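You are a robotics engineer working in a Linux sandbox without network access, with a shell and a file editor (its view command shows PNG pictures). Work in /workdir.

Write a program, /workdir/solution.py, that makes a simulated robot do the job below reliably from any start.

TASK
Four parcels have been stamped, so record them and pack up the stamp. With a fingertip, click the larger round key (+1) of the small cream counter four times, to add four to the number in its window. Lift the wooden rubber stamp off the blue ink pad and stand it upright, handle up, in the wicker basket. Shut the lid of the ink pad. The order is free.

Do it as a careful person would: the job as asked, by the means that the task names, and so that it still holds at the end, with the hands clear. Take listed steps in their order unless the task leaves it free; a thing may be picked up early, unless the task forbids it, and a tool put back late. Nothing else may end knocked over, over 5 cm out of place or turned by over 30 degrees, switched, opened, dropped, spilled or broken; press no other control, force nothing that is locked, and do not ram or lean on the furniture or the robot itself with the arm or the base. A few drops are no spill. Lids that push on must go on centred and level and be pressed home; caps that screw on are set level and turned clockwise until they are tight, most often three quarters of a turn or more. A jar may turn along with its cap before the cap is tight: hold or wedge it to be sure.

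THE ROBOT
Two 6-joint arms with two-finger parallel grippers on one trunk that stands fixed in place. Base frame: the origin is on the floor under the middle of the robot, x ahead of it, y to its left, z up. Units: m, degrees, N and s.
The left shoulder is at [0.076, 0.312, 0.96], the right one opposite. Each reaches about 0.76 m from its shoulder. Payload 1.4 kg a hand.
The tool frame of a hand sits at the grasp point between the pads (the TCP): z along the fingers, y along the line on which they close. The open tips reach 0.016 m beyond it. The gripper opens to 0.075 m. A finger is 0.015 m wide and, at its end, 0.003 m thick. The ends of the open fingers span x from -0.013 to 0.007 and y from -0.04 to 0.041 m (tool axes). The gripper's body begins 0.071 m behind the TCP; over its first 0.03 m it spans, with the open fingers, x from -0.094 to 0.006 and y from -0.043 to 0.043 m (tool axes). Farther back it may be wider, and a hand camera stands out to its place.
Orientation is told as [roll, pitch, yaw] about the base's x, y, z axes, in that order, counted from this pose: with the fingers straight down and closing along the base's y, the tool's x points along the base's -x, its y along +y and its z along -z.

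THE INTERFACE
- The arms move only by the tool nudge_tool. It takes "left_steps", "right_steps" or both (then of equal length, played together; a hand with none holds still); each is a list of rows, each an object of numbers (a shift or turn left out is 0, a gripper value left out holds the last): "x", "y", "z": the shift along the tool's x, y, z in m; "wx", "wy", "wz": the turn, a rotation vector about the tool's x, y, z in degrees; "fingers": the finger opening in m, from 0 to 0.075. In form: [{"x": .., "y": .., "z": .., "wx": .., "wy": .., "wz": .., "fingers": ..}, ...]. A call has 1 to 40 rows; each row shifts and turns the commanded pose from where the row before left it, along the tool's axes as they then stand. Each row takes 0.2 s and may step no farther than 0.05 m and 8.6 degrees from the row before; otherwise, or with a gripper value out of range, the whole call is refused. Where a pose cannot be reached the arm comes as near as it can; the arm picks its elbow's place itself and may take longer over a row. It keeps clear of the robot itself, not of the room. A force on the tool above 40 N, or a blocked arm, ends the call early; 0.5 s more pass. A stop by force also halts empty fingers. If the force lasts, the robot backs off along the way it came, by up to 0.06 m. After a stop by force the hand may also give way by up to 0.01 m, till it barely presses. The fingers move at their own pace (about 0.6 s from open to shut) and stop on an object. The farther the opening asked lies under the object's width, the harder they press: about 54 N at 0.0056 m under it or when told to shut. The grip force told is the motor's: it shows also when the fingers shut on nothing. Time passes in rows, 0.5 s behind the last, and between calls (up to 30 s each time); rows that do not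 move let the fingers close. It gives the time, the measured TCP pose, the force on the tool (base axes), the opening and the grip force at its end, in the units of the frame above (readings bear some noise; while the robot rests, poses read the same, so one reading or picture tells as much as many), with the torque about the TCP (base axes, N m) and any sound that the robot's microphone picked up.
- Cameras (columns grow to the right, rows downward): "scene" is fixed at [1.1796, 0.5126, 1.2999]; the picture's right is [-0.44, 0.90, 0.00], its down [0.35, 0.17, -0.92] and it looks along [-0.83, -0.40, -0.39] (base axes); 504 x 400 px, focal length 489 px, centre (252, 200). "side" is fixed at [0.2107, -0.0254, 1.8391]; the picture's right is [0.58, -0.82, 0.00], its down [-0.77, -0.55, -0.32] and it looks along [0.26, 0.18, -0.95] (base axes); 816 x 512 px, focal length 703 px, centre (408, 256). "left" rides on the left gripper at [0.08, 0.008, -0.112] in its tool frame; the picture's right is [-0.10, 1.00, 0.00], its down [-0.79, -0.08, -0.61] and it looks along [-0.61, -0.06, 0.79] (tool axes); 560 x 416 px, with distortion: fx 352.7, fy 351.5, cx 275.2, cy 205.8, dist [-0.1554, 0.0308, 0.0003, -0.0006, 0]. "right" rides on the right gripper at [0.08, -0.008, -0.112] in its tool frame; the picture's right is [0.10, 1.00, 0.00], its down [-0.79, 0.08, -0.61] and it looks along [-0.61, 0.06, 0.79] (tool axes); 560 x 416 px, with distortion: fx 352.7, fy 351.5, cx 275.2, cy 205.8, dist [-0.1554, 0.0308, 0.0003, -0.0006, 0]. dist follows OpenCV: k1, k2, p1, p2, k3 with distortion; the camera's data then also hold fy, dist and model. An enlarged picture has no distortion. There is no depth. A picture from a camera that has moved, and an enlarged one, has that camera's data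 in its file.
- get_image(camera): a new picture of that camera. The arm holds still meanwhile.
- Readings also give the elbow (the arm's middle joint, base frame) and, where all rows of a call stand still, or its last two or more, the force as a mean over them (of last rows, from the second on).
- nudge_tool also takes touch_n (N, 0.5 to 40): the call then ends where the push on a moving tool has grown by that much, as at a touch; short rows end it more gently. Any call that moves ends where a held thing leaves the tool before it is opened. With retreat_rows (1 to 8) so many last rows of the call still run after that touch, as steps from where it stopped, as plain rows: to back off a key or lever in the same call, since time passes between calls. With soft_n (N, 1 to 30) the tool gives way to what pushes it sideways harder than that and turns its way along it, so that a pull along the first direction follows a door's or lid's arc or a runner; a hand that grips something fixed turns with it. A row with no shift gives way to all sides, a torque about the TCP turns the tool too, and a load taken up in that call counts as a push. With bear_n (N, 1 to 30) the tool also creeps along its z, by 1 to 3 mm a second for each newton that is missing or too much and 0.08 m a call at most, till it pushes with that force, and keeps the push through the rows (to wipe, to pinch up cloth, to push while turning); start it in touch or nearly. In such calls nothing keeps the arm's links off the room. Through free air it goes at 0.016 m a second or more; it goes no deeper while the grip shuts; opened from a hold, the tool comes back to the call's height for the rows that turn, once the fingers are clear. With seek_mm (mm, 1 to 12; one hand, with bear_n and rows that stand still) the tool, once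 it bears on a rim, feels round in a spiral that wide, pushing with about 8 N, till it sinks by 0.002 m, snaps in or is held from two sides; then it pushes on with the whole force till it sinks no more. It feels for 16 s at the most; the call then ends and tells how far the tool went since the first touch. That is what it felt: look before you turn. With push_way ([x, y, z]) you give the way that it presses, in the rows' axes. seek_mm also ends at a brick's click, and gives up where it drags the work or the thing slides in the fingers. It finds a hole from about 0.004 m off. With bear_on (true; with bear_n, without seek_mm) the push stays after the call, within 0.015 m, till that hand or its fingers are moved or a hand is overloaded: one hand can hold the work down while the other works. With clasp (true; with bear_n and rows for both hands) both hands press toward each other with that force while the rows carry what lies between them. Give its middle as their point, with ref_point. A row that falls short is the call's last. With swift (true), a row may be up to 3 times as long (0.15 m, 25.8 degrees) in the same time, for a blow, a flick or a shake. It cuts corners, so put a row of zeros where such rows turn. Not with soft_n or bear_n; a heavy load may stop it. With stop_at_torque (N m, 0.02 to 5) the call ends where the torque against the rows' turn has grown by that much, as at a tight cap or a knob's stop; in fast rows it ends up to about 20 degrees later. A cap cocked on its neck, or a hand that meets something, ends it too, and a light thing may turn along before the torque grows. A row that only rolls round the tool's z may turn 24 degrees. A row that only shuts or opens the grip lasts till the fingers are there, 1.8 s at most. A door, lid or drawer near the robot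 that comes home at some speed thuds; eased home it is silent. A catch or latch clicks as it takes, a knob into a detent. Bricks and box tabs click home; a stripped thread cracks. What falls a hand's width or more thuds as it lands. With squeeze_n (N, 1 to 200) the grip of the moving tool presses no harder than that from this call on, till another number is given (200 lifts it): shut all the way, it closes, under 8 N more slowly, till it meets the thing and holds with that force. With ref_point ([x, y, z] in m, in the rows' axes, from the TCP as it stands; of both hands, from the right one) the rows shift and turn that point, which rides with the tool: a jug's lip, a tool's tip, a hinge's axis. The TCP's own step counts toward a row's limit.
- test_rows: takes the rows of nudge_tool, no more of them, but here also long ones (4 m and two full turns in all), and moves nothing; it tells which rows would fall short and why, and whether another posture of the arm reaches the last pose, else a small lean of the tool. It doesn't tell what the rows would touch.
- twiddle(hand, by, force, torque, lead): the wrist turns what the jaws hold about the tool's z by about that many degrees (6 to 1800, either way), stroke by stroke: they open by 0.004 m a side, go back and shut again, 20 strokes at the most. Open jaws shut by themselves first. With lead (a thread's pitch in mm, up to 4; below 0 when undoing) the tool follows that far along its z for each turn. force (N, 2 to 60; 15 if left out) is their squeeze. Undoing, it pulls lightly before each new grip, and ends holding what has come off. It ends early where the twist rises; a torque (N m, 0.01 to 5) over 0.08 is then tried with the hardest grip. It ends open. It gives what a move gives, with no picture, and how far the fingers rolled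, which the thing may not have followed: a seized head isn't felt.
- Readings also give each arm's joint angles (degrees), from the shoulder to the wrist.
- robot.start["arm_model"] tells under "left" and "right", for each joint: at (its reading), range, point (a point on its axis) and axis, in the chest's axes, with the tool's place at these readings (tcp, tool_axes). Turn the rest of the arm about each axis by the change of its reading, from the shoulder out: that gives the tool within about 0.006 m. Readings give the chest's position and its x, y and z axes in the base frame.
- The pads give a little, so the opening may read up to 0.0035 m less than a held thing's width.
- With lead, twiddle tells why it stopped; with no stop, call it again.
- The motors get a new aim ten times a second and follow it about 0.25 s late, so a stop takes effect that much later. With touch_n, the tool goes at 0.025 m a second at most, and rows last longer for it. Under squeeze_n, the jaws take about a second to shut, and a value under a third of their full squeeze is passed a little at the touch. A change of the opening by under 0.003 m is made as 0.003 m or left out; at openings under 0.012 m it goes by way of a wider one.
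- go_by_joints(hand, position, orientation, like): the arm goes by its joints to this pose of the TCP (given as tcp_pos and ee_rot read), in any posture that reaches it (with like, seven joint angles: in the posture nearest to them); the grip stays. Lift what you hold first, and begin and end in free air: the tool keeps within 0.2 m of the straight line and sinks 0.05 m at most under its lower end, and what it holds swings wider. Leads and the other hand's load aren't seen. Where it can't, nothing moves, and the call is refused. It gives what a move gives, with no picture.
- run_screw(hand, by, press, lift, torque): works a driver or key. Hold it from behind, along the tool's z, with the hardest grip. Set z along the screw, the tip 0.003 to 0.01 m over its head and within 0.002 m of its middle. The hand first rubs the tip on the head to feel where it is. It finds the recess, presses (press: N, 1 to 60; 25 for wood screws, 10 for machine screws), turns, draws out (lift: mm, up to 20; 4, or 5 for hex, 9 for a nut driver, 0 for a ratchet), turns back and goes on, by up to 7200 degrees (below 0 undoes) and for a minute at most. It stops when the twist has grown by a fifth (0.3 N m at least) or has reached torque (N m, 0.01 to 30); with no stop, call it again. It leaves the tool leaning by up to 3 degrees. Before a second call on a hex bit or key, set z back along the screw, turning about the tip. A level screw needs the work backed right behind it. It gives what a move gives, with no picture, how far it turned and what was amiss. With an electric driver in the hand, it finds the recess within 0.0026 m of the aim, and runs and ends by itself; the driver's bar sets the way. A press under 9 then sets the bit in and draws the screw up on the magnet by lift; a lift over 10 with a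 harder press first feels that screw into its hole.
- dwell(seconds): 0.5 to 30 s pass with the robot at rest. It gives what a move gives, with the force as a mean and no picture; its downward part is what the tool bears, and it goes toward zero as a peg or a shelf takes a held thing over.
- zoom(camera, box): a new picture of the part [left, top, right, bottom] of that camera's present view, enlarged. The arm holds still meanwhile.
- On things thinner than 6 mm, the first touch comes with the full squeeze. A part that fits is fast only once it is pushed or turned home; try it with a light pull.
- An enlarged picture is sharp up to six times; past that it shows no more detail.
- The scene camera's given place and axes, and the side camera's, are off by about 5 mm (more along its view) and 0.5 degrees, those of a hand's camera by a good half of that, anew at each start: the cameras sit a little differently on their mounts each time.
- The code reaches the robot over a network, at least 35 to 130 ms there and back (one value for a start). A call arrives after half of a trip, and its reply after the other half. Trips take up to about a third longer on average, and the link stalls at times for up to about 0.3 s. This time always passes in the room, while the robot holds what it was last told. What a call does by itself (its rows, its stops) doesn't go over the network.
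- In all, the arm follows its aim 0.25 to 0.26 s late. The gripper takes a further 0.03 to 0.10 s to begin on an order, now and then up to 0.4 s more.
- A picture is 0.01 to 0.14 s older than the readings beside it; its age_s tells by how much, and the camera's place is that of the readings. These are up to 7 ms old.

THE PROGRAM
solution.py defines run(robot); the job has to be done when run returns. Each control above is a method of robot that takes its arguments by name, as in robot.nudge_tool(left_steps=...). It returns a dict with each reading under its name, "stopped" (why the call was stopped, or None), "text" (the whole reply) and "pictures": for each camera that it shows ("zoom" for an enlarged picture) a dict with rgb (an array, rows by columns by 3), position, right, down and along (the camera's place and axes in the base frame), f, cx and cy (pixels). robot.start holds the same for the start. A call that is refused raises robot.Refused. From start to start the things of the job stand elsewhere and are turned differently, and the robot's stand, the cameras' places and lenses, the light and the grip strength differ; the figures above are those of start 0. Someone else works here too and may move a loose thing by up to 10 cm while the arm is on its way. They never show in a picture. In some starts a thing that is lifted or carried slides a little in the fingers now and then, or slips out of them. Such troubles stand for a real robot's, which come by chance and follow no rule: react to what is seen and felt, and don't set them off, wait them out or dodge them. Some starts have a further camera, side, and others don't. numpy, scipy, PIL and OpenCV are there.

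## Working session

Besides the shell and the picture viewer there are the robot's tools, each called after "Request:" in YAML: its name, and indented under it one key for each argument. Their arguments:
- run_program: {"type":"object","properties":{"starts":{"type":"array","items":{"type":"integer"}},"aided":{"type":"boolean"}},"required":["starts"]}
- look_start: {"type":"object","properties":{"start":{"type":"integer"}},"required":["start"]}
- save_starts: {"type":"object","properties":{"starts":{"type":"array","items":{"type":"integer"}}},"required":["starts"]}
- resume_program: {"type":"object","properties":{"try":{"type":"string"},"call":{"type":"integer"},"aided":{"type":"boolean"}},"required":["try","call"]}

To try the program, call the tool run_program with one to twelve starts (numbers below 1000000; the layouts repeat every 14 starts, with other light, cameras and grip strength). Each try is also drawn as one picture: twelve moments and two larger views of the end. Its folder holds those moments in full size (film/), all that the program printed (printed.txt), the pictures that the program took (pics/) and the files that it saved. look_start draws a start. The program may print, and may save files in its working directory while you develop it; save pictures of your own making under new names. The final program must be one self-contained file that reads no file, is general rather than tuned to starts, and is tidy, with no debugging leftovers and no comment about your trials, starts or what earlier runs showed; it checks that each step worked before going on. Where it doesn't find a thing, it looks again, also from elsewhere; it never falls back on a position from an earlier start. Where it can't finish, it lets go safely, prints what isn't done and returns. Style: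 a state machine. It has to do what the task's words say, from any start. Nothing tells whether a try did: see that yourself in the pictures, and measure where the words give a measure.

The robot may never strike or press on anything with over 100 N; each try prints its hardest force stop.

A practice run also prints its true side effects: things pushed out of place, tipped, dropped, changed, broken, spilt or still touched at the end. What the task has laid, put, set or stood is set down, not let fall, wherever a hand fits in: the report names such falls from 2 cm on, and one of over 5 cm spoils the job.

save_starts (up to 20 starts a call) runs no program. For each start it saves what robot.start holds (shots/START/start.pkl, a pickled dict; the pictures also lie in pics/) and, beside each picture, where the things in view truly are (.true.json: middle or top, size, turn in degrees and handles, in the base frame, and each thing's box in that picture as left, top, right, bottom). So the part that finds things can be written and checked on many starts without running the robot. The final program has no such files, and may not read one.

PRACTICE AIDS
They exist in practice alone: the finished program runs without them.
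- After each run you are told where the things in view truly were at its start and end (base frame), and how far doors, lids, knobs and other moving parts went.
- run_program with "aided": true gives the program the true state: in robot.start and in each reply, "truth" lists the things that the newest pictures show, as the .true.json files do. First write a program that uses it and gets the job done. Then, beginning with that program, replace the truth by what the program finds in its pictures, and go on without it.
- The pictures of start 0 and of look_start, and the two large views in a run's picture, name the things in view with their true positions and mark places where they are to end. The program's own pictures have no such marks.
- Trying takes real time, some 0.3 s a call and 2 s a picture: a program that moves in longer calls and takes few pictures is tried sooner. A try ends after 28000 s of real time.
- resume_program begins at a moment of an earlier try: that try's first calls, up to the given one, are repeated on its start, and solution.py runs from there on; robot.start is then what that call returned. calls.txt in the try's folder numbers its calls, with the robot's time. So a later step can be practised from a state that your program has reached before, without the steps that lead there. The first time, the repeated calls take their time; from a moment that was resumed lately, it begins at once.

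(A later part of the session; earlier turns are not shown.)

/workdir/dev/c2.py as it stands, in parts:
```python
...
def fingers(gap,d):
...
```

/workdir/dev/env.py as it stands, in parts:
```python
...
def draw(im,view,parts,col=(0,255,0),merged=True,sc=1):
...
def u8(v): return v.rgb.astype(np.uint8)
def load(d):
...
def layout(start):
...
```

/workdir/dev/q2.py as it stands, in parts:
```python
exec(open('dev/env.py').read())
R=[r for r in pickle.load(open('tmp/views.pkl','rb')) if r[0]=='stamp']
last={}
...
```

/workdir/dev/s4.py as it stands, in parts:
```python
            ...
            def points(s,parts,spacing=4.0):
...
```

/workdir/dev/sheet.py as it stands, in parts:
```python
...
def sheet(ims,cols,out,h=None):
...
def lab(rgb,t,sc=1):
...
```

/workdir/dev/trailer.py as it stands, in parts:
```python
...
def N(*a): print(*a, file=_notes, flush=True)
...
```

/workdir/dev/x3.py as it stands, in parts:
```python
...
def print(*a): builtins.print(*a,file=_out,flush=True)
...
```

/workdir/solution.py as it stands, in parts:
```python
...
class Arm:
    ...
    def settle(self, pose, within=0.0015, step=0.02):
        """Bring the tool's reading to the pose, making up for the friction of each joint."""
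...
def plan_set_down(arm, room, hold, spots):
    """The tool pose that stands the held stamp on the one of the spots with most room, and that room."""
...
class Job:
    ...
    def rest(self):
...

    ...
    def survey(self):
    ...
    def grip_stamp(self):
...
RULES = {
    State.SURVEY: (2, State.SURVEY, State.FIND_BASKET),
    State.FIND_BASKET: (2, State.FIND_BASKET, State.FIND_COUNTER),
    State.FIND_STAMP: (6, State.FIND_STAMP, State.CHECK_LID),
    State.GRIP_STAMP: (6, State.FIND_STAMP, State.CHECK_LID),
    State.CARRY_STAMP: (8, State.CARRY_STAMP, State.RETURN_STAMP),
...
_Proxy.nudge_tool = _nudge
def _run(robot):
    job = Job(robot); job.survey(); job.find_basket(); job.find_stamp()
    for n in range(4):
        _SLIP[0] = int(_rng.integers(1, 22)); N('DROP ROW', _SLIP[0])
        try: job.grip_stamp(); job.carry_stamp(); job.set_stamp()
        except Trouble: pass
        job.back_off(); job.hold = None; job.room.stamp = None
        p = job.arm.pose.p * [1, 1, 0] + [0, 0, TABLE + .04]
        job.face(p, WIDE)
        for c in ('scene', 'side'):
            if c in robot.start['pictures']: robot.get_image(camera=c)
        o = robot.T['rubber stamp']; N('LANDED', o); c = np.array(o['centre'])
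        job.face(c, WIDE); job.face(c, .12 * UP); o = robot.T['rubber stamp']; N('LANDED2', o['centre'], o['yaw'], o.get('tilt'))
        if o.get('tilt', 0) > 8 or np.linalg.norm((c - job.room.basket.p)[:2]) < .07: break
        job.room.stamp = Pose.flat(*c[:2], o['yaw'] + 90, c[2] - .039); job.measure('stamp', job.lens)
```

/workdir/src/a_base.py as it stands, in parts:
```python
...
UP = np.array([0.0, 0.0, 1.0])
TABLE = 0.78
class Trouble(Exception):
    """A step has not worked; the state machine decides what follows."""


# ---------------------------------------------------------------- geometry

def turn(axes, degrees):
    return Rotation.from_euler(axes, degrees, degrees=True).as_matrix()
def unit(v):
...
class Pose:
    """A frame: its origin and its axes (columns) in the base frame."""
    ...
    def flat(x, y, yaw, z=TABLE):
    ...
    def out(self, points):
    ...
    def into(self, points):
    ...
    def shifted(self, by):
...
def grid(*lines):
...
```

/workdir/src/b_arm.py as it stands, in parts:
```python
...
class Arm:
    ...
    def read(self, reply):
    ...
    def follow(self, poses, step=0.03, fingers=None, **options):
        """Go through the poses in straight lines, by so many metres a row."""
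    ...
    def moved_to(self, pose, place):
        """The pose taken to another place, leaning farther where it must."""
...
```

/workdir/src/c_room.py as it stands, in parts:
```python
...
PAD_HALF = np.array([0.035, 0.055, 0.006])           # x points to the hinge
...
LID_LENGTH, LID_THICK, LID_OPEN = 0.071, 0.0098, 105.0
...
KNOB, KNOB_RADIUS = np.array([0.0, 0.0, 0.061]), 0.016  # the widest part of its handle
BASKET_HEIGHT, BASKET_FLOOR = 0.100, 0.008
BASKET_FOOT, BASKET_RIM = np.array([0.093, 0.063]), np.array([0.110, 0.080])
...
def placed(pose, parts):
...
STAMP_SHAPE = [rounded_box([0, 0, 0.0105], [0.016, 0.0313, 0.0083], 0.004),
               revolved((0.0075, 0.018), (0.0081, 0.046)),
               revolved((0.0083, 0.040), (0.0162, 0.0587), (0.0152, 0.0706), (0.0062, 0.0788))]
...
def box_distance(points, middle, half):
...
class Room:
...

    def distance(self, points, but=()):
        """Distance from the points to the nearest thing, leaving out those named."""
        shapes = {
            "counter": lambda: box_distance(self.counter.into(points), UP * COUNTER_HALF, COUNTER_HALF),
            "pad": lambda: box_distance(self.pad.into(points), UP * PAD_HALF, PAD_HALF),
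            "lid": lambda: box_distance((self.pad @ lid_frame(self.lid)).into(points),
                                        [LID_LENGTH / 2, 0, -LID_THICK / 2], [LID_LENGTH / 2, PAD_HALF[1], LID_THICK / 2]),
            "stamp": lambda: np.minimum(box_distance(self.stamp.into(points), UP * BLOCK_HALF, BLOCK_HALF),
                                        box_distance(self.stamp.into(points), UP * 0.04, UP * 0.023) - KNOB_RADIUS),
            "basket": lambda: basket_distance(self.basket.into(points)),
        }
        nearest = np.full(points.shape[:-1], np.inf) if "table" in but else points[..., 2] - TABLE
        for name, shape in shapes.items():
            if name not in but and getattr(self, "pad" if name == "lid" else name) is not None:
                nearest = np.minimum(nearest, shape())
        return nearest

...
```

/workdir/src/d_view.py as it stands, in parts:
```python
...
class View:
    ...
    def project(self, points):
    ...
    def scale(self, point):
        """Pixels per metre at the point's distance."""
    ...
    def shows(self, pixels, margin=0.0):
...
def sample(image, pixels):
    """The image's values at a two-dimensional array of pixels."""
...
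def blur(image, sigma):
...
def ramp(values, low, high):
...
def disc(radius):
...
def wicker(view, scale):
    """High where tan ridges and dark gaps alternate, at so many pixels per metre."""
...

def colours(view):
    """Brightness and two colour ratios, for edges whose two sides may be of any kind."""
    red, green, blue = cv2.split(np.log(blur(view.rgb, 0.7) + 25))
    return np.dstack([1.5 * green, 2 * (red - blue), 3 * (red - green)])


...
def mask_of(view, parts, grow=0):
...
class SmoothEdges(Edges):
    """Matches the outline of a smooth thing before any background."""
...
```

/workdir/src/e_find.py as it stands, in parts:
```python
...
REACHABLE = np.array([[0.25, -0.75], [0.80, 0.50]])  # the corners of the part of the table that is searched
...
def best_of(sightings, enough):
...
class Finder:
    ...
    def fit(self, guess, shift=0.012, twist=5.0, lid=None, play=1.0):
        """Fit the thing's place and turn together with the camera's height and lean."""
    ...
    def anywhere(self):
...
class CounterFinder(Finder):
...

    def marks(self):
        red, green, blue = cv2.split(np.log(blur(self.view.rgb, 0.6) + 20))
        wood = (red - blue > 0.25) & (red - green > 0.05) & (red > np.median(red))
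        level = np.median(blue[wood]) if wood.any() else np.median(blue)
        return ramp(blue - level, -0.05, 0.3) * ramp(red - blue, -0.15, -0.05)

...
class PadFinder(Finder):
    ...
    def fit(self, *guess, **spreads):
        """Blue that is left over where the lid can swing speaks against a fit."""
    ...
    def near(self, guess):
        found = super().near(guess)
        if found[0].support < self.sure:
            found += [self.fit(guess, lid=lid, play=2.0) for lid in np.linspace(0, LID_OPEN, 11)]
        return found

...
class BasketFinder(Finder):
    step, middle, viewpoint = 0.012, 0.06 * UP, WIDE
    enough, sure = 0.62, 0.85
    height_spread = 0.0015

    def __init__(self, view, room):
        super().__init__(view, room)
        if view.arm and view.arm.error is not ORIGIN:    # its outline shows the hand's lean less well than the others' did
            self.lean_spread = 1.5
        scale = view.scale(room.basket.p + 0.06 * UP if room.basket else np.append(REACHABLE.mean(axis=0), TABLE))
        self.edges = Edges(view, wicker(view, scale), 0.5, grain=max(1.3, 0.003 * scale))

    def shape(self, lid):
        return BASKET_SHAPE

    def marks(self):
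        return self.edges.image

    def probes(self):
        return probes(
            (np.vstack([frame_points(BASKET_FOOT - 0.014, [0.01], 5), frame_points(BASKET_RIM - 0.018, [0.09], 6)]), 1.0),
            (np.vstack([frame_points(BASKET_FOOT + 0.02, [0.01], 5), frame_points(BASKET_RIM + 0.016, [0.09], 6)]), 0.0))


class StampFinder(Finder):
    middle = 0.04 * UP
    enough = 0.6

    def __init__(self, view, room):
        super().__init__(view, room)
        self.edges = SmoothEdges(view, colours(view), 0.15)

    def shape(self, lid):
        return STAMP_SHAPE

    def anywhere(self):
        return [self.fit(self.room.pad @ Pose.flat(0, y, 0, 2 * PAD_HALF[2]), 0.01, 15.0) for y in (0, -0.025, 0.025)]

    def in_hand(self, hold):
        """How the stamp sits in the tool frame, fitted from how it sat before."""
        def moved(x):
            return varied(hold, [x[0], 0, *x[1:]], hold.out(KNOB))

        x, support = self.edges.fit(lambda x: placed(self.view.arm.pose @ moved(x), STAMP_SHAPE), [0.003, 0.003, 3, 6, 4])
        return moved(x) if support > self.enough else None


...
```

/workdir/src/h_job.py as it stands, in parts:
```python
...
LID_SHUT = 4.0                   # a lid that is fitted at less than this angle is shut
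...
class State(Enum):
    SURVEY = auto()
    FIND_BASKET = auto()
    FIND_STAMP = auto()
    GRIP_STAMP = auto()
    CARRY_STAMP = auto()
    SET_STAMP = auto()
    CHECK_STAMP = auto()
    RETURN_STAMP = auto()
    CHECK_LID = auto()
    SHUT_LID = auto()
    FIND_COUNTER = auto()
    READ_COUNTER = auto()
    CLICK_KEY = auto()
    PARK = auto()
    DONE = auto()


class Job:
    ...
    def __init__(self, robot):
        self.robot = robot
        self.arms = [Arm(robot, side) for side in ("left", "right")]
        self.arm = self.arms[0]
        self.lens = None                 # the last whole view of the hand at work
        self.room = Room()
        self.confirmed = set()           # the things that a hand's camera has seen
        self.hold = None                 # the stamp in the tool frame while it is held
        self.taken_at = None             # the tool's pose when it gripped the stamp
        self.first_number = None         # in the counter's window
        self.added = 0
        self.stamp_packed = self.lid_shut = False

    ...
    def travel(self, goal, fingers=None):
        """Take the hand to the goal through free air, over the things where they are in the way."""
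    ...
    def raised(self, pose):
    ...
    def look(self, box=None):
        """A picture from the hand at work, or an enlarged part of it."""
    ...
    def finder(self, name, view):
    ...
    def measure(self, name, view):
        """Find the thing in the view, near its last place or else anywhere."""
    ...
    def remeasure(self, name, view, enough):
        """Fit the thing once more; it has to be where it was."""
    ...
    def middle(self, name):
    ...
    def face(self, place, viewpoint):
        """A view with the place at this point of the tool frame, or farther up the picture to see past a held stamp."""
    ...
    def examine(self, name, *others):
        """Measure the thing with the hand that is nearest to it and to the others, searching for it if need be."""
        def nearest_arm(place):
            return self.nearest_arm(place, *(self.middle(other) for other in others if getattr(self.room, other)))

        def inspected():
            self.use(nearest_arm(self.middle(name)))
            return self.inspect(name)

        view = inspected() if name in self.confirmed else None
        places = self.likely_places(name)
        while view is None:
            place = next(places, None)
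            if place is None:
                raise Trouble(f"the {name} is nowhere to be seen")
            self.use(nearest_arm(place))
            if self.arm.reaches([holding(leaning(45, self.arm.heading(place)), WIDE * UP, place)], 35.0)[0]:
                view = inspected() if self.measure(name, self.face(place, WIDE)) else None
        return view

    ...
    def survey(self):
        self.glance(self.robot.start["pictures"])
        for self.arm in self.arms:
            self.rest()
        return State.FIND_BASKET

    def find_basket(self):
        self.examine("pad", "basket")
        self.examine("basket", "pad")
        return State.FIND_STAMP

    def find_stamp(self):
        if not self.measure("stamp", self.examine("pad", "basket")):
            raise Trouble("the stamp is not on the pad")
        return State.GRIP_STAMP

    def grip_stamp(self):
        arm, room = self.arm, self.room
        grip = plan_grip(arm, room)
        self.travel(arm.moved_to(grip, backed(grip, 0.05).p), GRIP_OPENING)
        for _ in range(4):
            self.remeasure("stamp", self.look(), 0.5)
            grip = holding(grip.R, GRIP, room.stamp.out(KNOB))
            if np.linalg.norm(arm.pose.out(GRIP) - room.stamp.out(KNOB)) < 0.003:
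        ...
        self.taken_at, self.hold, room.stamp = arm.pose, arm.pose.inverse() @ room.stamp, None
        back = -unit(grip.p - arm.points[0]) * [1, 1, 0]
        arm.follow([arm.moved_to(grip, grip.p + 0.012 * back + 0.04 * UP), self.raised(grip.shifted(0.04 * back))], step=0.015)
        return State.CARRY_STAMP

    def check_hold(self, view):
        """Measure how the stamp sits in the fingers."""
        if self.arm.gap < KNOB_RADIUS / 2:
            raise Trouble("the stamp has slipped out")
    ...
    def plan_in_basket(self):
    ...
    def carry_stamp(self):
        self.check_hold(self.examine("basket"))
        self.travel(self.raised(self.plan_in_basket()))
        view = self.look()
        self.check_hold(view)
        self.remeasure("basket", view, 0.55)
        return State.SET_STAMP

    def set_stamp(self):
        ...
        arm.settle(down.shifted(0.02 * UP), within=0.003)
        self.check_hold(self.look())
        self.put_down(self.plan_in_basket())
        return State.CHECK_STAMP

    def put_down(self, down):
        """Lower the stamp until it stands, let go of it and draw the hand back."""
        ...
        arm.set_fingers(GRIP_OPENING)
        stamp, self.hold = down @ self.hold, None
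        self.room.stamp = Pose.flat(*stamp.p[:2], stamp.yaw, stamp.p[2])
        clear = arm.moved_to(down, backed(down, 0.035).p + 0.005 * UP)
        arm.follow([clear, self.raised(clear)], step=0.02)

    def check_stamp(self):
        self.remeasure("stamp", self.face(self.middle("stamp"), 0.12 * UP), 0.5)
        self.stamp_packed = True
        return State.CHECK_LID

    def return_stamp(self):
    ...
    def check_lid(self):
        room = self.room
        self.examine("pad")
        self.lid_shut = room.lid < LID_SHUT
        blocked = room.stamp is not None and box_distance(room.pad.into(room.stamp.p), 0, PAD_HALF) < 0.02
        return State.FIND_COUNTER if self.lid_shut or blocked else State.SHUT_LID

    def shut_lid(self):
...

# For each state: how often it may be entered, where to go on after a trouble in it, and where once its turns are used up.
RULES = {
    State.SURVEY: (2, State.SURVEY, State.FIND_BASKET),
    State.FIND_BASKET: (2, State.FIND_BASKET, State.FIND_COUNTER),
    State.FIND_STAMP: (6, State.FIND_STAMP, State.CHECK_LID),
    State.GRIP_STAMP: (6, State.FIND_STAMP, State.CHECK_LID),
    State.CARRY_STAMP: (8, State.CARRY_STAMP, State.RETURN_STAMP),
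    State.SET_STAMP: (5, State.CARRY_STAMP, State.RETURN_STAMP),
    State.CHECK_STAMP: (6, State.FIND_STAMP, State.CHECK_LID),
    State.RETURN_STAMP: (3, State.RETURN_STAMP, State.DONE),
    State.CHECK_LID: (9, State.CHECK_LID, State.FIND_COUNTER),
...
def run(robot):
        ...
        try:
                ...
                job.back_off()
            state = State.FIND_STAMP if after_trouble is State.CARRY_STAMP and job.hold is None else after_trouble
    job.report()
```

View /workdir/tmp/s.png

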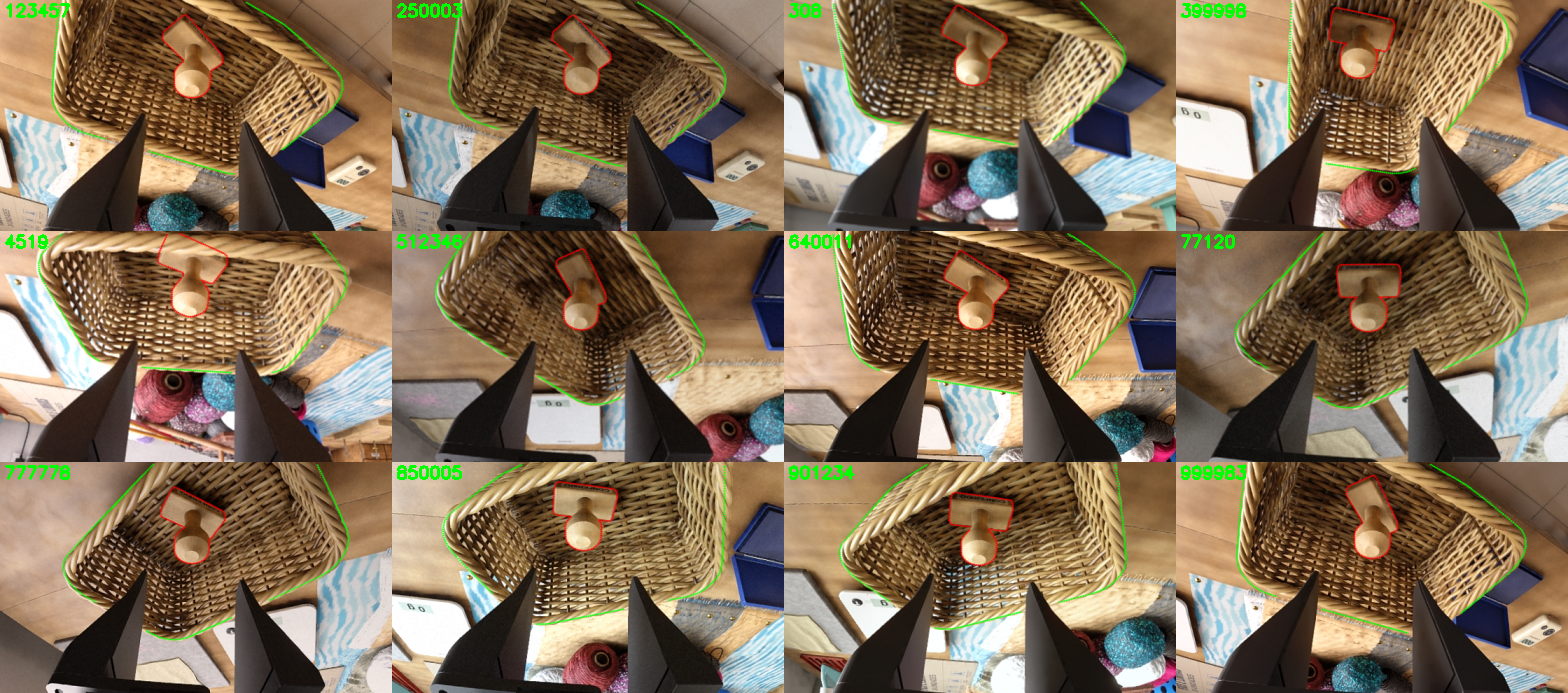

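```bash
cd /workdir; mkdir -p tmp/bak6 && cp src/*.py tmp/bak6/ && python3 - <<'EOF'
import re
def sub(f,a,b):
    s=open(f).read(); assert s.count(a)==1,(f,a,s.count(a)); open(f,'w').write(s.replace(a,b))

sub('src/a_base.py','''    """A step has not worked; the state machine decides what follows."""
''','''    """A step has not worked; the state machine decides what follows."""


class Missing(Trouble):
    """A thing has been looked for everywhere in vain."""
''')

sub('src/c_room.py','''    def distance(self, points, but=()):
''','''    def ground(self, place):
        """The name of what a thing at this place stands on, and its height."""
        for name, half, height in (("basket", BASKET_FOOT, BASKET_FLOOR), ("pad", PAD_HALF[:2], 2 * PAD_HALF[2])):
            if getattr(self, name) and (np.abs(getattr(self, name).into(place)[:2]) < half).all():
                return name, TABLE + height
        return "table", TABLE

    def standing(self, place, yaw):
        return Pose.flat(*place[:2], yaw, self.ground(place)[1])

    def distance(self, points, but=()):
''')

sub('src/e_find.py','for lid in np.linspace(0, LID_OPEN, 11)]','for lid in np.arange(0, 131, 10.0)]')
sub('src/e_find.py','enough, sure = 0.62, 0.85','enough, sure = 0.58, 0.85')
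sub('src/e_find.py','''    middle = 0.04 * UP
    enough = 0.6
''','''    step, middle, viewpoint = 0.04, 0.04 * UP, 0.12 * UP
    enough, sure = 0.6, 0.65
''')
sub('src/e_find.py','''        return [self.fit(self.room.pad @ Pose.flat(0, y, 0, 2 * PAD_HALF[2]), 0.01, 15.0) for y in (0, -0.025, 0.025)]
''','''        """Its wood is like the table's, so its outline is tried on the pad and then all over the middle of the picture."""
        room = self.room
        found = [self.fit(room.standing(room.pad.out([0, y, 0]), room.pad.yaw), 0.01, 15.0) for y in (0, -0.025, 0.025)]
        if not best_of(found, self.sure):
            places = grid(*(np.arange(low, high, self.step) for low, high in REACHABLE.T), [TABLE])
            for place in places[self.view.shows(self.view.project(places + self.middle), 60)]:
                found += [self.fit(room.standing(place, yaw), self.step / 2, 25.0) for yaw in (0, 90)]
        return found
''')

f='src/h_job.py'
sub(f,'''    SURVEY = auto()
''','''    SURVEY = auto()
    FIND_PAD = auto()
''')
sub(f,'raise Trouble(f"the {name} is nowhere to be seen")','raise Missing(f"the {name} is nowhere to be seen")')
sub(f,'''        return State.FIND_BASKET

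    def find_basket(self):
        self.examine("pad", "basket")
        self.examine("basket", "pad")
        return State.FIND_STAMP

    def find_stamp(self):
        if not self.measure("stamp", self.examine("pad", "basket")):
            raise Trouble("the stamp is not on the pad")
        return State.GRIP_STAMP
''','''        return State.FIND_PAD

    def find_pad(self):
        self.examine("pad", "basket")
        return State.FIND_BASKET

    def find_basket(self):
        self.examine("basket", "pad")
        return State.FIND_STAMP if self.hold is None else State.CARRY_STAMP

    def find_stamp(self):
        found = self.measure("stamp", self.examine("pad", "basket"))
        return State.GRIP_STAMP if found and self.room.ground(self.room.stamp.p)[0] == "pad" else State.CHECK_STAMP
''')
sub(f,'''        back = -unit(grip.p - arm.points[0]) * [1, 1, 0]
        arm.follow([arm.moved_to(grip, grip.p + 0.012 * back + 0.04 * UP), self.raised(grip.shifted(0.04 * back))], step=0.015)
        return State.CARRY_STAMP

    def check_hold(self, view):
        """Measure how the stamp sits in the fingers."""
''','''        arm.follow([arm.moved_to(grip, grip.p + 0.04 * UP), self.raised(grip)], step=0.015)
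        self.check_hold(self.look())
        return State.CARRY_STAMP

    def check_hold(self, view):
        """Measure how the stamp sits in the fingers."""
''')
sub(f,'''        self.check_hold(self.examine("basket"))
        self.travel(self.raised(self.plan_in_basket()))
        view = self.look()
        self.check_hold(view)
        self.remeasure("basket", view, 0.55)
''','''        self.travel(self.raised(self.plan_in_basket()))
        view = self.look()
        self.check_hold(view)
        self.remeasure("basket", view, 0.7)
''')
sub(f,'''        self.check_hold(self.look())
        self.put_down(self.plan_in_basket())
''','''        self.put_down(down)
''')
sub(f,'''        stamp, self.hold = down @ self.hold, None
        self.room.stamp = Pose.flat(*stamp.p[:2], stamp.yaw, stamp.p[2])
''','''        self.part_with_stamp()
''')
sub(f,'''    def check_stamp(self):
        self.remeasure("stamp", self.face(self.middle("stamp"), 0.12 * UP), 0.5)
        self.stamp_packed = True
        return State.CHECK_LID
''','''    def part_with_stamp(self):
        """Take note that the stamp has left the fingers; it is expected beneath them."""
        stamp, self.hold = self.arm.pose @ self.hold, None
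        self.room.stamp = self.room.standing(stamp.p, stamp.yaw)

    def check_stamp(self):
        """Find the stamp upright, wherever it is; it is packed if the basket stands round it."""
        if not self.measure("basket", self.examine("stamp", "basket")):
            self.examine("basket", "stamp")
        self.stamp_packed = self.room.ground(self.room.stamp.p)[0] == "basket"
        return State.CHECK_LID if self.stamp_packed else State.GRIP_STAMP
''')
sub(f,'''        room = self.room
        self.examine("pad")
        self.lid_shut = room.lid < LID_SHUT
        blocked = room.stamp is not None and box_distance(room.pad.into(room.stamp.p), 0, PAD_HALF) < 0.02
        return State.FIND_COUNTER if self.lid_shut or blocked else State.SHUT_LID
''','''        view = self.examine("pad")
        self.lid_shut = self.room.lid < LID_SHUT
        free = self.stamp_packed or self.finder("pad", view).is_bare()
        return State.SHUT_LID if free and not self.lid_shut else State.FIND_COUNTER
''')
sub('src/e_find.py','''    def marks(self):
        return self.blue
''','''    def is_bare(self):
        """Whether all of the ink shows, with nothing on it."""
        ink = self.room.pad.out(grid(np.linspace(-0.025, 0.025, 6), np.linspace(-0.045, 0.045, 10), [2 * PAD_HALF[2]]))
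        return sample(self.blue, self.view.project(ink)[None]).mean() > 0.9

    def marks(self):
        return self.blue
''')
sub(f,'''        arm = self.arm
        if self.hold is not None and arm.gap < KNOB_RADIUS / 2:
            self.hold = None
''','''        arm = self.arm
        arm.read(self.robot.dwell(seconds=1.0))
        if self.hold is not None and arm.gap < KNOB_RADIUS / 2:
            self.part_with_stamp()
''')
sub(f,'''    State.SURVEY: (2, State.SURVEY, State.FIND_BASKET),
    State.FIND_BASKET: (2, State.FIND_BASKET, State.FIND_COUNTER),
    State.FIND_STAMP: (6, State.FIND_STAMP, State.CHECK_LID),
    State.GRIP_STAMP: (6, State.FIND_STAMP, State.CHECK_LID),
    State.CARRY_STAMP: (8, State.CARRY_STAMP, State.RETURN_STAMP),
    State.SET_STAMP: (5, State.CARRY_STAMP, State.RETURN_STAMP),
    State.CHECK_STAMP: (6, State.FIND_STAMP, State.CHECK_LID),
''','''    State.SURVEY: (2, State.SURVEY, State.FIND_PAD),
    State.FIND_PAD: (3, State.FIND_PAD, State.FIND_COUNTER),
    State.FIND_BASKET: (12, State.FIND_BASKET, State.RETURN_STAMP),
    State.FIND_STAMP: (8, State.FIND_STAMP, State.CHECK_LID),
    State.GRIP_STAMP: (6, State.FIND_BASKET, State.CHECK_LID),
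    State.CARRY_STAMP: (8, State.FIND_BASKET, State.RETURN_STAMP),
    State.SET_STAMP: (5, State.FIND_BASKET, State.RETURN_STAMP),
    State.CHECK_STAMP: (8, State.CHECK_STAMP, State.CHECK_LID),
''')
sub(f,'''            state = State.FIND_STAMP if after_trouble is State.CARRY_STAMP and job.hold is None else after_trouble
''','''            state = given_up if isinstance(mishap, Missing) else after_trouble
''')
sub(f,'''# For each state: how often it may be entered, where to go on after a trouble in it, and where once its turns are used up.''',
'''# For each state: how often it may be entered, where to go on after a trouble in it, and where when it is given up.''')
EOF
cat > dev/q3.py <<'EOF'
# stamp net search: false positives and time on logged views
exec(open('dev/env.py').read())
R=[r for r in pickle.load(open('tmp/views.pkl','rb')) if r[0] in('basket','stamp')]
seen_=set(); S=[]
for r in R:
    if r[0]=='basket' and r[6] is None and (r[1],'b') not in seen_: seen_.add((r[1],'b')); S.append(r)
last={r[1]:r for r in R if r[0]=='stamp'}; S+=list(last.values())
def one(a):
    name,st,n,v,room,seen,hold=a; v=replace(v,rgb=v.rgb.astype(np.float32)); t=time.process_time()
    room=replace(room,basket=room.basket or seen.pose,pad=Pose.flat(0,1,0))
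    true=seen.pose.p if name=='stamp' else layout(st).stamp.p
    F=StampFinder(v,room).anywhere(); d=np.array([np.linalg.norm((q.pose.p-true)[:2]) for q in F]); s=np.array([q.support for q in F])
    bad=[q for q,e in zip(F,d) if e>.03]; b=max(bad,key=lambda q:q.support)
    im=u8(v).copy(); draw(im,v,placed(b.error@b.pose,STAMP_SHAPE),(255,0,0))
    return '%s %s n %d t %.0f true %.2f false %.2f'%(name,st,len(F),time.process_time()-t,s[d<.01].max(initial=0),b.support),lab(im[:330],'%s %.2f'%(st,b.support),.55)
with Pool(2) as p: O=p.map(one,S[::2],1)
for o in O: print(o[0])
sheet([o[1] for o in O],4,'tmp/s.png')
EOF
export OMP_NUM_THREADS=1 OPENBLAS_NUM_THREADS=1; time python3 dev/q3.py
```

```text
basket 123457 n 387 t 14 true 0.00 false 0.85
basket 308 n 243 t 11 true 0.92 false 0.89
basket 4519 n 173 t 9 true 0.98 false 0.87
basket 640011 n 333 t 12 true 0.00 false 0.73
basket 777778 n 223 t 10 true 0.00 false 0.86
basket 901234 n 175 t 9 true 0.00 false 0.77
stamp 123457 n 275 t 10 true 0.70 false 0.93
stamp 308 n 133 t 8 true 0.91 false 0.79
stamp 4519 n 89 t 6 true 0.71 false 0.72
stamp 640011 n 255 t 9 true 0.71 false 0.75
stamp 777778 n 155 t 7 true 0.82 false 0.69
stamp 901234 n 109 t 6 true 0.82 false 0.76
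real	0m59.961s
user	1m52.249s
sys	0m0.256s
```

View /workdir/tmp/s.png

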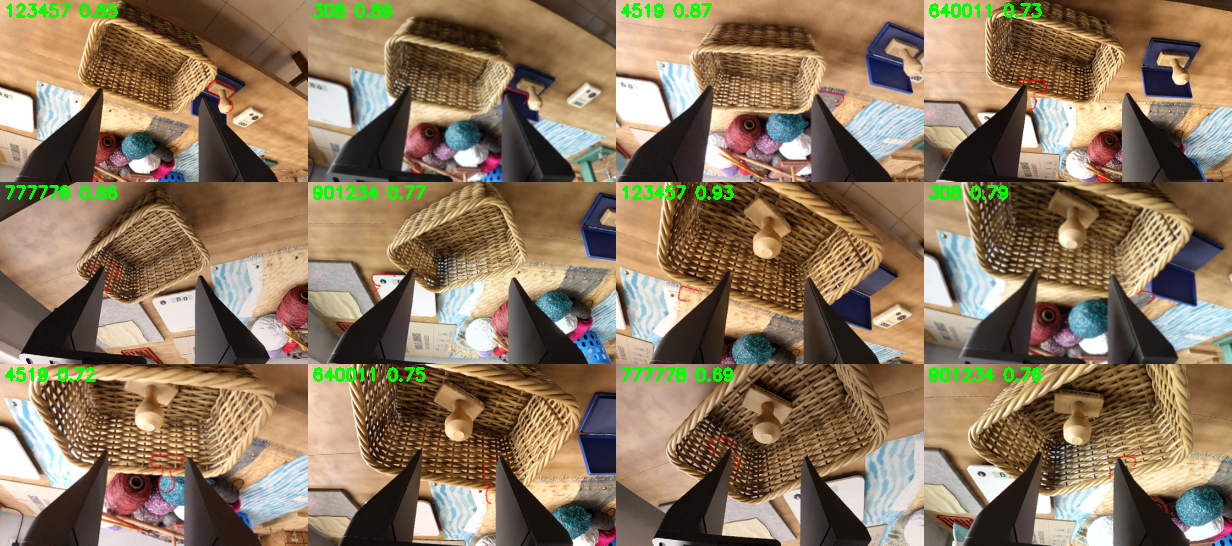

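```bash
cd /workdir; cat > dev/q4.py <<'EOF'
exec(open('dev/env.py').read())
R=[r for r in pickle.load(open('tmp/views.pkl','rb')) if r[0] in('stamp',)]
def wood(view,scale):
    red, green, blue = cv2.split(np.log(blur(view.rgb, 1) + 10))
    return ramp(red - blue, 0.1, 0.25)*ramp(red-green,0,.04)*(1-wicker(view,scale))
ims=[]; O={}
for k,(name,st,n,v,room,seen,hold) in enumerate(R):
    v=replace(v,rgb=v.rgb.astype(np.float32)); w=wood(v,v.scale(seen.pose.p+.04*UP)); m=mask_of(v,placed(seen.error@seen.pose,STAMP_SHAPE)); h=mask_of(v,v.hiders)
    O.setdefault(st,[]).append('%.2f/%.2f/%.2f'%(seen.support,w[m].mean(),w[m&~h].mean()))
    if st in(4519,308,77120) : ims.append(lab(cv2.cvtColor((w*255).astype(np.uint8),cv2.COLOR_GRAY2RGB)[:330],str(st),.5))
for st,o in O.items(): print(st,*o)
sheet(ims,5,'tmp/s.png')
EOF
export OMP_NUM_THREADS=1 OPENBLAS_NUM_THREADS=1; python3 dev/q4.py
```

```text
123457 0.93/0.67/0.67 0.89/0.59/0.59 0.87/0.29/0.29 0.89/0.30/0.30 0.89/0.57/0.57
250003 0.97/0.57/0.57 0.98/0.42/0.42 0.88/0.27/0.27 0.87/0.63/0.63
308 0.92/0.63/0.63 0.82/0.43/0.43 0.76/0.35/0.35 0.88/0.60/0.60
399998 0.93/0.50/0.50 0.96/0.39/0.39 0.88/0.41/0.41 0.88/0.39/0.39 0.78/0.59/0.59
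4519 0.99/0.47/0.47 0.88/0.46/0.46 0.81/0.49/0.49 0.70/0.69/0.69
512346 0.99/0.42/0.42 0.88/0.31/0.31 0.87/0.34/0.34 0.84/0.62/0.62
640011 1.00/0.33/0.33 0.90/0.26/0.26 0.86/0.35/0.35 0.85/0.55/0.55
77120 0.93/0.40/0.40 0.88/0.29/0.29 0.87/0.36/0.36 0.97/0.64/0.64
777778 0.98/0.37/0.37 0.87/0.27/0.27 0.87/0.40/0.40 0.81/0.63/0.63
850005 0.99/0.35/0.35 0.88/0.28/0.28 0.89/0.35/0.35 0.85/0.58/0.58
901234 0.98/0.30/0.30 0.83/0.34/0.34 0.93/0.39/0.39 0.82/0.49/0.49
999983 0.95/0.61/0.61 0.94/0.45/0.45 0.88/0.29/0.29 0.85/0.52/0.52
```

View /workdir/tmp/s.png

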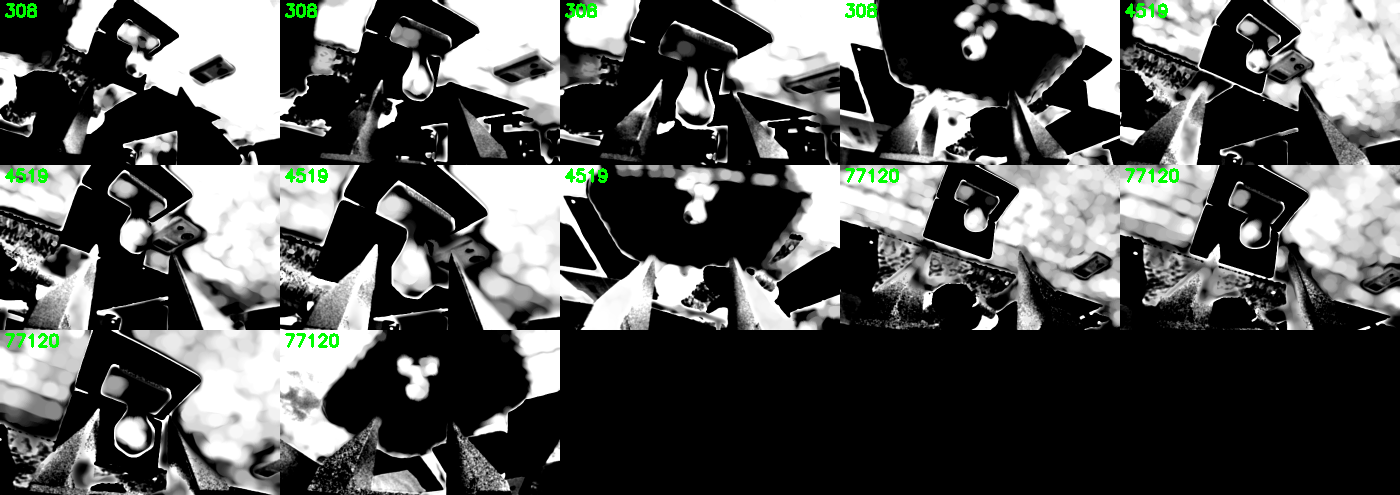

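```bash
cd /workdir; cat > dev/q5.py <<'EOF'
exec(open('dev/env.py').read())
R=[r for r in pickle.load(open('tmp/views.pkl','rb')) if r[0] in('basket','stamp')]
def feats(v,q):
    parts=placed(q.error@q.pose,STAMP_SHAPE); m=mask_of(v,parts); h=mask_of(v,v.hiders); sc=v.scale(q.pose.p+.04*UP)
    if m.sum()<10: return [q.support,1,9,9,0,0]
    L=np.log(blur(v.rgb,.8)+20); g=L[...,1]
    d=np.abs(g-blur(g,.002*sc)); rb=(L[...,0]-L[...,2])[m]
    rng=cv2.morphologyEx(g,cv2.MORPH_GRADIENT,disc(.001*sc))
    return [q.support,h[m].mean(),np.median(d[m]),np.median(rng[m]),np.median(rb),np.percentile(rb,15)]
seen_=set(); S=[]
for r in R:
    if r[0]=='basket' and r[6] is None and (r[1],'b') not in seen_: seen_.add((r[1],'b')); S.append(r)
last={r[1]:r for r in R if r[0]=='stamp'}; S+=list(last.values())
first={r[1]:r for r in R[::-1] if r[0]=='stamp'}; S+=list(first.values())
def one(a):
    name,st,n,v,room,seen,hold=a; v=replace(v,rgb=v.rgb.astype(np.float32))
    room=replace(room,basket=room.basket or seen.pose,pad=Pose.flat(0,1,0))
    true=seen.pose.p if name=='stamp' else layout(st).stamp.p
    F=StampFinder(v,room).anywhere()
    return [feats(v,q)+[np.linalg.norm((q.pose.p-true)[:2]),st,n] for q in F if q.support>.5]
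T=np.array([feats(replace(r[3],rgb=r[3].rgb.astype(np.float32)),r[5]) for r in R if r[0]=='stamp'])
np.set_printoptions(precision=3)
print('true min',T.min(0),'max',T.max(0))
with Pool(2) as p: O=np.array(sum(p.map(one,S,1),[]))
pickle.dump((T,O),open('tmp/q5.pkl','wb'))
B=O[(O[:,6]>.035)&(O[:,1]<.03)]; print(len(O),len(B)); print(B[np.argsort(-B[:,0])[:25]])
EOF
export OMP_NUM_THREADS=1 OPENBLAS_NUM_THREADS=1; time python3 dev/q5.py
```

```text
true min [0.699 0.    0.041 0.112 0.374 0.183] max [1.    0.    0.073 0.259 0.751 0.516]
2634 1493
[[     0.831      0.         0.14       0.394      0.517      0.269      0.329 399998.         8.   ]
 [     0.782      0.         0.125      0.368      0.566      0.291      0.316 399998.         8.   ]
 [     0.774      0.         0.103      0.242      0.826      0.707      0.239 123457.         8.   ]
 [     0.774      0.011      0.011      0.036     -0.022     -0.141      0.419 999983.         8.   ]
 [     0.767      0.         0.139      0.392      0.523      0.272      0.327 399998.         8.   ]
 [     0.763      0.         0.108      0.28       0.65       0.511      0.284 850005.         8.   ]
 [     0.738      0.         0.033      0.139      0.143     -0.162      0.214 512346.        32.   ]
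 [     0.737      0.         0.012      0.053     -0.108     -0.242      0.519 999983.         8.   ]
 [     0.735      0.         0.013      0.041     -0.126     -0.302      0.444 250003.         8.   ]
 [     0.722      0.         0.023      0.177      0.607      0.393      0.37  123457.         8.   ]
 [     0.72       0.         0.03       0.153     -0.416     -0.631      0.305 123457.         8.   ]
 [     0.719      0.         0.129      0.698      0.586      0.181      0.141 901234.        35.   ]
 [     0.717      0.         0.029      0.124     -0.619     -0.776      0.308 512346.         8.   ]
 [     0.717      0.         0.138      0.342      0.773      0.629      0.197 640011.         8.   ]
 [     0.716      0.         0.069      0.187      0.491     -0.443      0.201   4519.        36.   ]
 [     0.714      0.         0.1        0.379      0.642      0.544      0.076 250003.        36.   ]
 [     0.712      0.         0.123      0.334      0.587      0.423      0.354   4519.         8.   ]
 [     0.712      0.         0.1        0.38       0.641      0.544      0.076 250003.        36.   ]
 [     0.712      0.         0.117      0.358      0.633      0.349      0.315 399998.         8.   ]
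 [     0.71       0.         0.074      0.183      0.677      0.562      0.25     308.         8.   ]
 [     0.71       0.         0.134      0.513      0.685      0.519      0.061    308.        37.   ]
 [     0.708      0.         0.022      0.096      0.369     -0.537      0.276 999983.         8.   ]
 [     0.707      0.         0.081      0.217      0.637      0.482      0.249    308.         8.   ]
 [     0.706      0.         0.136      0.417      0.683      0.469      0.496 777778.         8.   ]
 [     0.699      0.         0.091      0.256      0.584      0.442      0.259    308.         8.   ]]
real	3m8.606s
user	5m59.876s
sys	0m6.076s
```

```bash
cd /workdir; cat > dev/q6.py <<'EOF'
import pickle,numpy as np
np.set_printoptions(precision=3,suppress=True,linewidth=150)
T,O=pickle.load(open('tmp/q5.pkl','rb'))
print(np.sort(T[:,2])[-8:],np.sort(T[:,3])[-8:],np.sort(T[:,5])[:8])
B=O[(O[:,6]>.035)&(O[:,1]<.03)&(O[:,2]<.085)&(O[:,5]>.1)]; print(len(B)); print(B[np.argsort(-B[:,0])[:25]])
G=O[O[:,6]<.012]; print(len(G)); print(G[np.argsort(-G[:,2])[:8]])
EOF
python3 dev/q6.py; for d in runs/024_*; do grep LANDED2 $d/notes.txt | tr '\n' ' '; echo $d; done
```

```text
[0.058 0.058 0.058 0.062 0.064 0.065 0.069 0.073] [0.207 0.224 0.227 0.234 0.239 0.243 0.243 0.259] [0.183 0.202 0.211 0.24  0.245 0.246 0.254 0.256]
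401
[[     0.722      0.         0.023      0.177      0.607      0.393      0.37  123457.         8.   ]
 [     0.71       0.         0.074      0.183      0.677      0.562      0.25     308.         8.   ]
 [     0.707      0.         0.081      0.217      0.637      0.482      0.249    308.         8.   ]
 [     0.692      0.         0.082      0.378      0.782      0.608      0.076 399998.        42.   ]
 [     0.682      0.         0.075      0.222      0.572      0.437      0.281   4519.         8.   ]
 [     0.679      0.         0.059      0.161      0.712      0.593      0.171    308.         8.   ]
 [     0.677      0.         0.028      0.093      0.23       0.123      0.202 640011.         8.   ]
 [     0.675      0.         0.028      0.091      0.212      0.137      0.201 640011.        12.   ]
 [     0.673      0.         0.065      0.177      0.472      0.343      0.207 399998.         8.   ]
 [     0.667      0.         0.065      0.166      0.532      0.424      0.378  77120.         8.   ]
 [     0.667      0.         0.081      0.38       0.682      0.561      0.222 399998.         8.   ]
 [     0.666      0.         0.01       0.039      0.29       0.223      0.291 640011.         8.   ]
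 [     0.665      0.         0.072      0.246      0.499      0.412      0.463 777778.         8.   ]
 [     0.664      0.009      0.074      0.197      0.607      0.502      0.371   4519.         8.   ]
 [     0.66       0.         0.06       0.194      0.685      0.578      0.303 512346.         8.   ]
 [     0.654      0.         0.01       0.039      0.288      0.223      0.292 640011.         8.   ]
 [     0.653      0.023      0.08       0.237      0.709      0.527      0.41  901234.         8.   ]
 [     0.651      0.         0.054      0.235      0.66       0.336      0.231 640011.         8.   ]
 [     0.649      0.         0.038      0.16       0.554      0.283      0.221    308.         8.   ]
 [     0.648      0.         0.077      0.186      0.695      0.577      0.238 399998.         8.   ]
 [     0.647      0.         0.067      0.165      0.722      0.608      0.167    308.         8.   ]
 [     0.646      0.         0.067      0.19       0.745      0.529      0.312 399998.         8.   ]
 [     0.642      0.         0.052      0.174      0.514      0.384      0.457  77120.         8.   ]
 [     0.642      0.         0.069      0.199      0.674      0.544      0.228 512346.         8.   ]
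 [     0.642      0.         0.056      0.17       0.658      0.528      0.179    308.         8.   ]]
145
[[     0.561      0.         0.06       0.218      0.645      0.439      0.001 999983.        33.   ]
 [     0.659      0.         0.059      0.224      0.544      0.434      0.004 250003.        36.   ]
 [     0.611      0.         0.059      0.173      0.513      0.39       0.006 777778.        36.   ]
 [     0.661      0.         0.059      0.197      0.608      0.453      0.001 999983.        33.   ]
 [     0.613      0.         0.058      0.168      0.515      0.39       0.007 777778.        36.   ]
 [     0.66       0.         0.058      0.154      0.521      0.388      0.008 777778.        36.   ]
 [     0.698      0.         0.058      0.153      0.521      0.387      0.008 777778.        36.   ]
 [     0.605      0.         0.058      0.189      0.606      0.444      0.006 999983.        33.   ]]
LANDED2 [0.374, -0.362, 0.827] -126.0 0 runs/024_start15
LANDED2 [0.3, -0.17, 1.044] -90.0 2     job.face(c, WIDE); job.face(c, .12 * UP); o = robot.T['rubber stamp']; N('LANDED2', o['centre'], o['yaw'], o.get('tilt')) runs/024_start16
    job.face(c, WIDE); job.face(c, .12 * UP); o = robot.T['rubber stamp']; N('LANDED2', o['centre'], o['yaw'], o.get('tilt')) runs/024_start20
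LANDED2 [0.518, -0.129, 0.804] -86.0 98 runs/024_start22
LANDED2 [0.402, -0.033, 0.796] -115.0 89 runs/024_start23
    job.face(c, WIDE); job.face(c, .12 * UP); o = robot.T['rubber stamp']; N('LANDED2', o['centre'], o['yaw'], o.get('tilt')) runs/024_start24
LANDED2 [0.515, 0.042, 0.831] -90.0 0 LANDED2 [0.483, -0.11, 0.796] -96.0 89 runs/024_start25
    job.face(c, WIDE); job.face(c, .12 * UP); o = robot.T['rubber stamp']; N('LANDED2', o['centre'], o['yaw'], o.get('tilt')) runs/024_start27
```

```bash
cd /workdir; python3 - <<'EOF'
def sub(f,a,b):
    s=open(f).read(); assert s.count(a)==1,(f,a,s.count(a)); open(f,'w').write(s.replace(a,b))
sub('src/d_view.py','''def colours(view):
''','''def plain_wood(view):
    red, green, blue = cv2.split(np.log(blur(view.rgb, 0.8) + 20))
    return (red - blue > 0.15) & (np.abs(green - blur(green, 2.5)) < 0.07) & ~mask_of(view, view.hiders)


def colours(view):
''')
sub('src/e_find.py','''        self.edges = SmoothEdges(view, colours(view), 0.15)

    def shape(self, lid):
        return STAMP_SHAPE
''','''        self.edges = SmoothEdges(view, colours(view), 0.15)
        self.wood = plain_wood(view)

    def shape(self, lid):
        return STAMP_SHAPE

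    def fit(self, *guess, **spreads):
        """An outline counts only as far as plain wood fills it."""
        seen = super().fit(*guess, **spreads)
        inside = mask_of(self.view, placed(seen.error @ seen.pose, STAMP_SHAPE))
        return replace(seen, support=seen.support * ramp(self.wood[inside].sum() / max(inside.sum(), 1), 0.3, 0.55))
''')
EOF
cat > dev/q7.py <<'EOF'
exec(open('dev/env.py').read())
R=[r for r in pickle.load(open('tmp/views.pkl','rb')) if r[0] in('stamp',)]
O={}
for k,(name,st,n,v,room,seen,hold) in enumerate(R):
    v=replace(v,rgb=v.rgb.astype(np.float32)); w=plain_wood(v); m=mask_of(v,placed(seen.error@seen.pose,STAMP_SHAPE))
    O.setdefault(st,[]).append('%.2f'%(w[m].mean()))
for st,o in O.items(): print(st,*o)
EOF
export OMP_NUM_THREADS=1 OPENBLAS_NUM_THREADS=1; python3 dev/q7.py
cat > dev/table_mode.py <<'EOF'

# ---- dev: stand the stamp on the table, forget it, then run the state machine
_run0 = _run
def _run(robot):
    job = Job(robot); job.survey(); job.find_pad(); job.find_basket(); job.find_stamp(); job.grip_stamp()
    rng = np.random.default_rng(int(robot.start['right_tcp_pos'][0] * 1e5)); room = job.room
    spots = [np.append(room.pad.p[:2] + rng.uniform(-.12, .12, 2), TABLE) for _ in range(400)]
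    spots = [s for s in spots if .39 < s[0] < .58 and room.distance((s + .02 * UP)[None], ['table'])[0] > .05 and room.ground(s)[0] == 'table']
    for s in spots:
        down, space = plan_set_down(job.arm, room, job.hold, [s])
        if space > .01: break
    N('SPOT', s * 1000, space)
    job.travel(job.raised(down)); job.arm.follow([job.arm.moved_to(down, down.p + .05 * UP)]); job.arm.settle(down.shifted(.02 * UP), within=.003); job.put_down(down); job.rest()
    global Job
    J = Job
    def again(r):
        job.room.stamp = None; job.confirmed.discard('stamp'); return job
    Job = again
    RULES[State.FIND_COUNTER] = (0, State.PARK, State.PARK)
    _run0(robot)
EOF
sed -i 's/^    global Job$//; s/^def _run(robot):$/def _run(robot):\n    global Job/' dev/table_mode.py; cat src/*.py dev/trailer.py dev/table_mode.py > solution.py; python3 -m py_compile solution.py
```

```text
123457 0.66 0.74 0.79 0.78 0.71
250003 0.63 0.72 0.79 0.69
308 0.60 0.70 0.72 0.71
399998 0.65 0.74 0.79 0.79 0.75
4519 0.68 0.77 0.79 0.77
512346 0.61 0.69 0.76 0.70
640011 0.60 0.67 0.74 0.67
77120 0.63 0.69 0.76 0.73
777778 0.59 0.66 0.76 0.63
850005 0.62 0.71 0.76 0.67
901234 0.61 0.72 0.76 0.69
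999983 0.64 0.73 0.77 0.67
```

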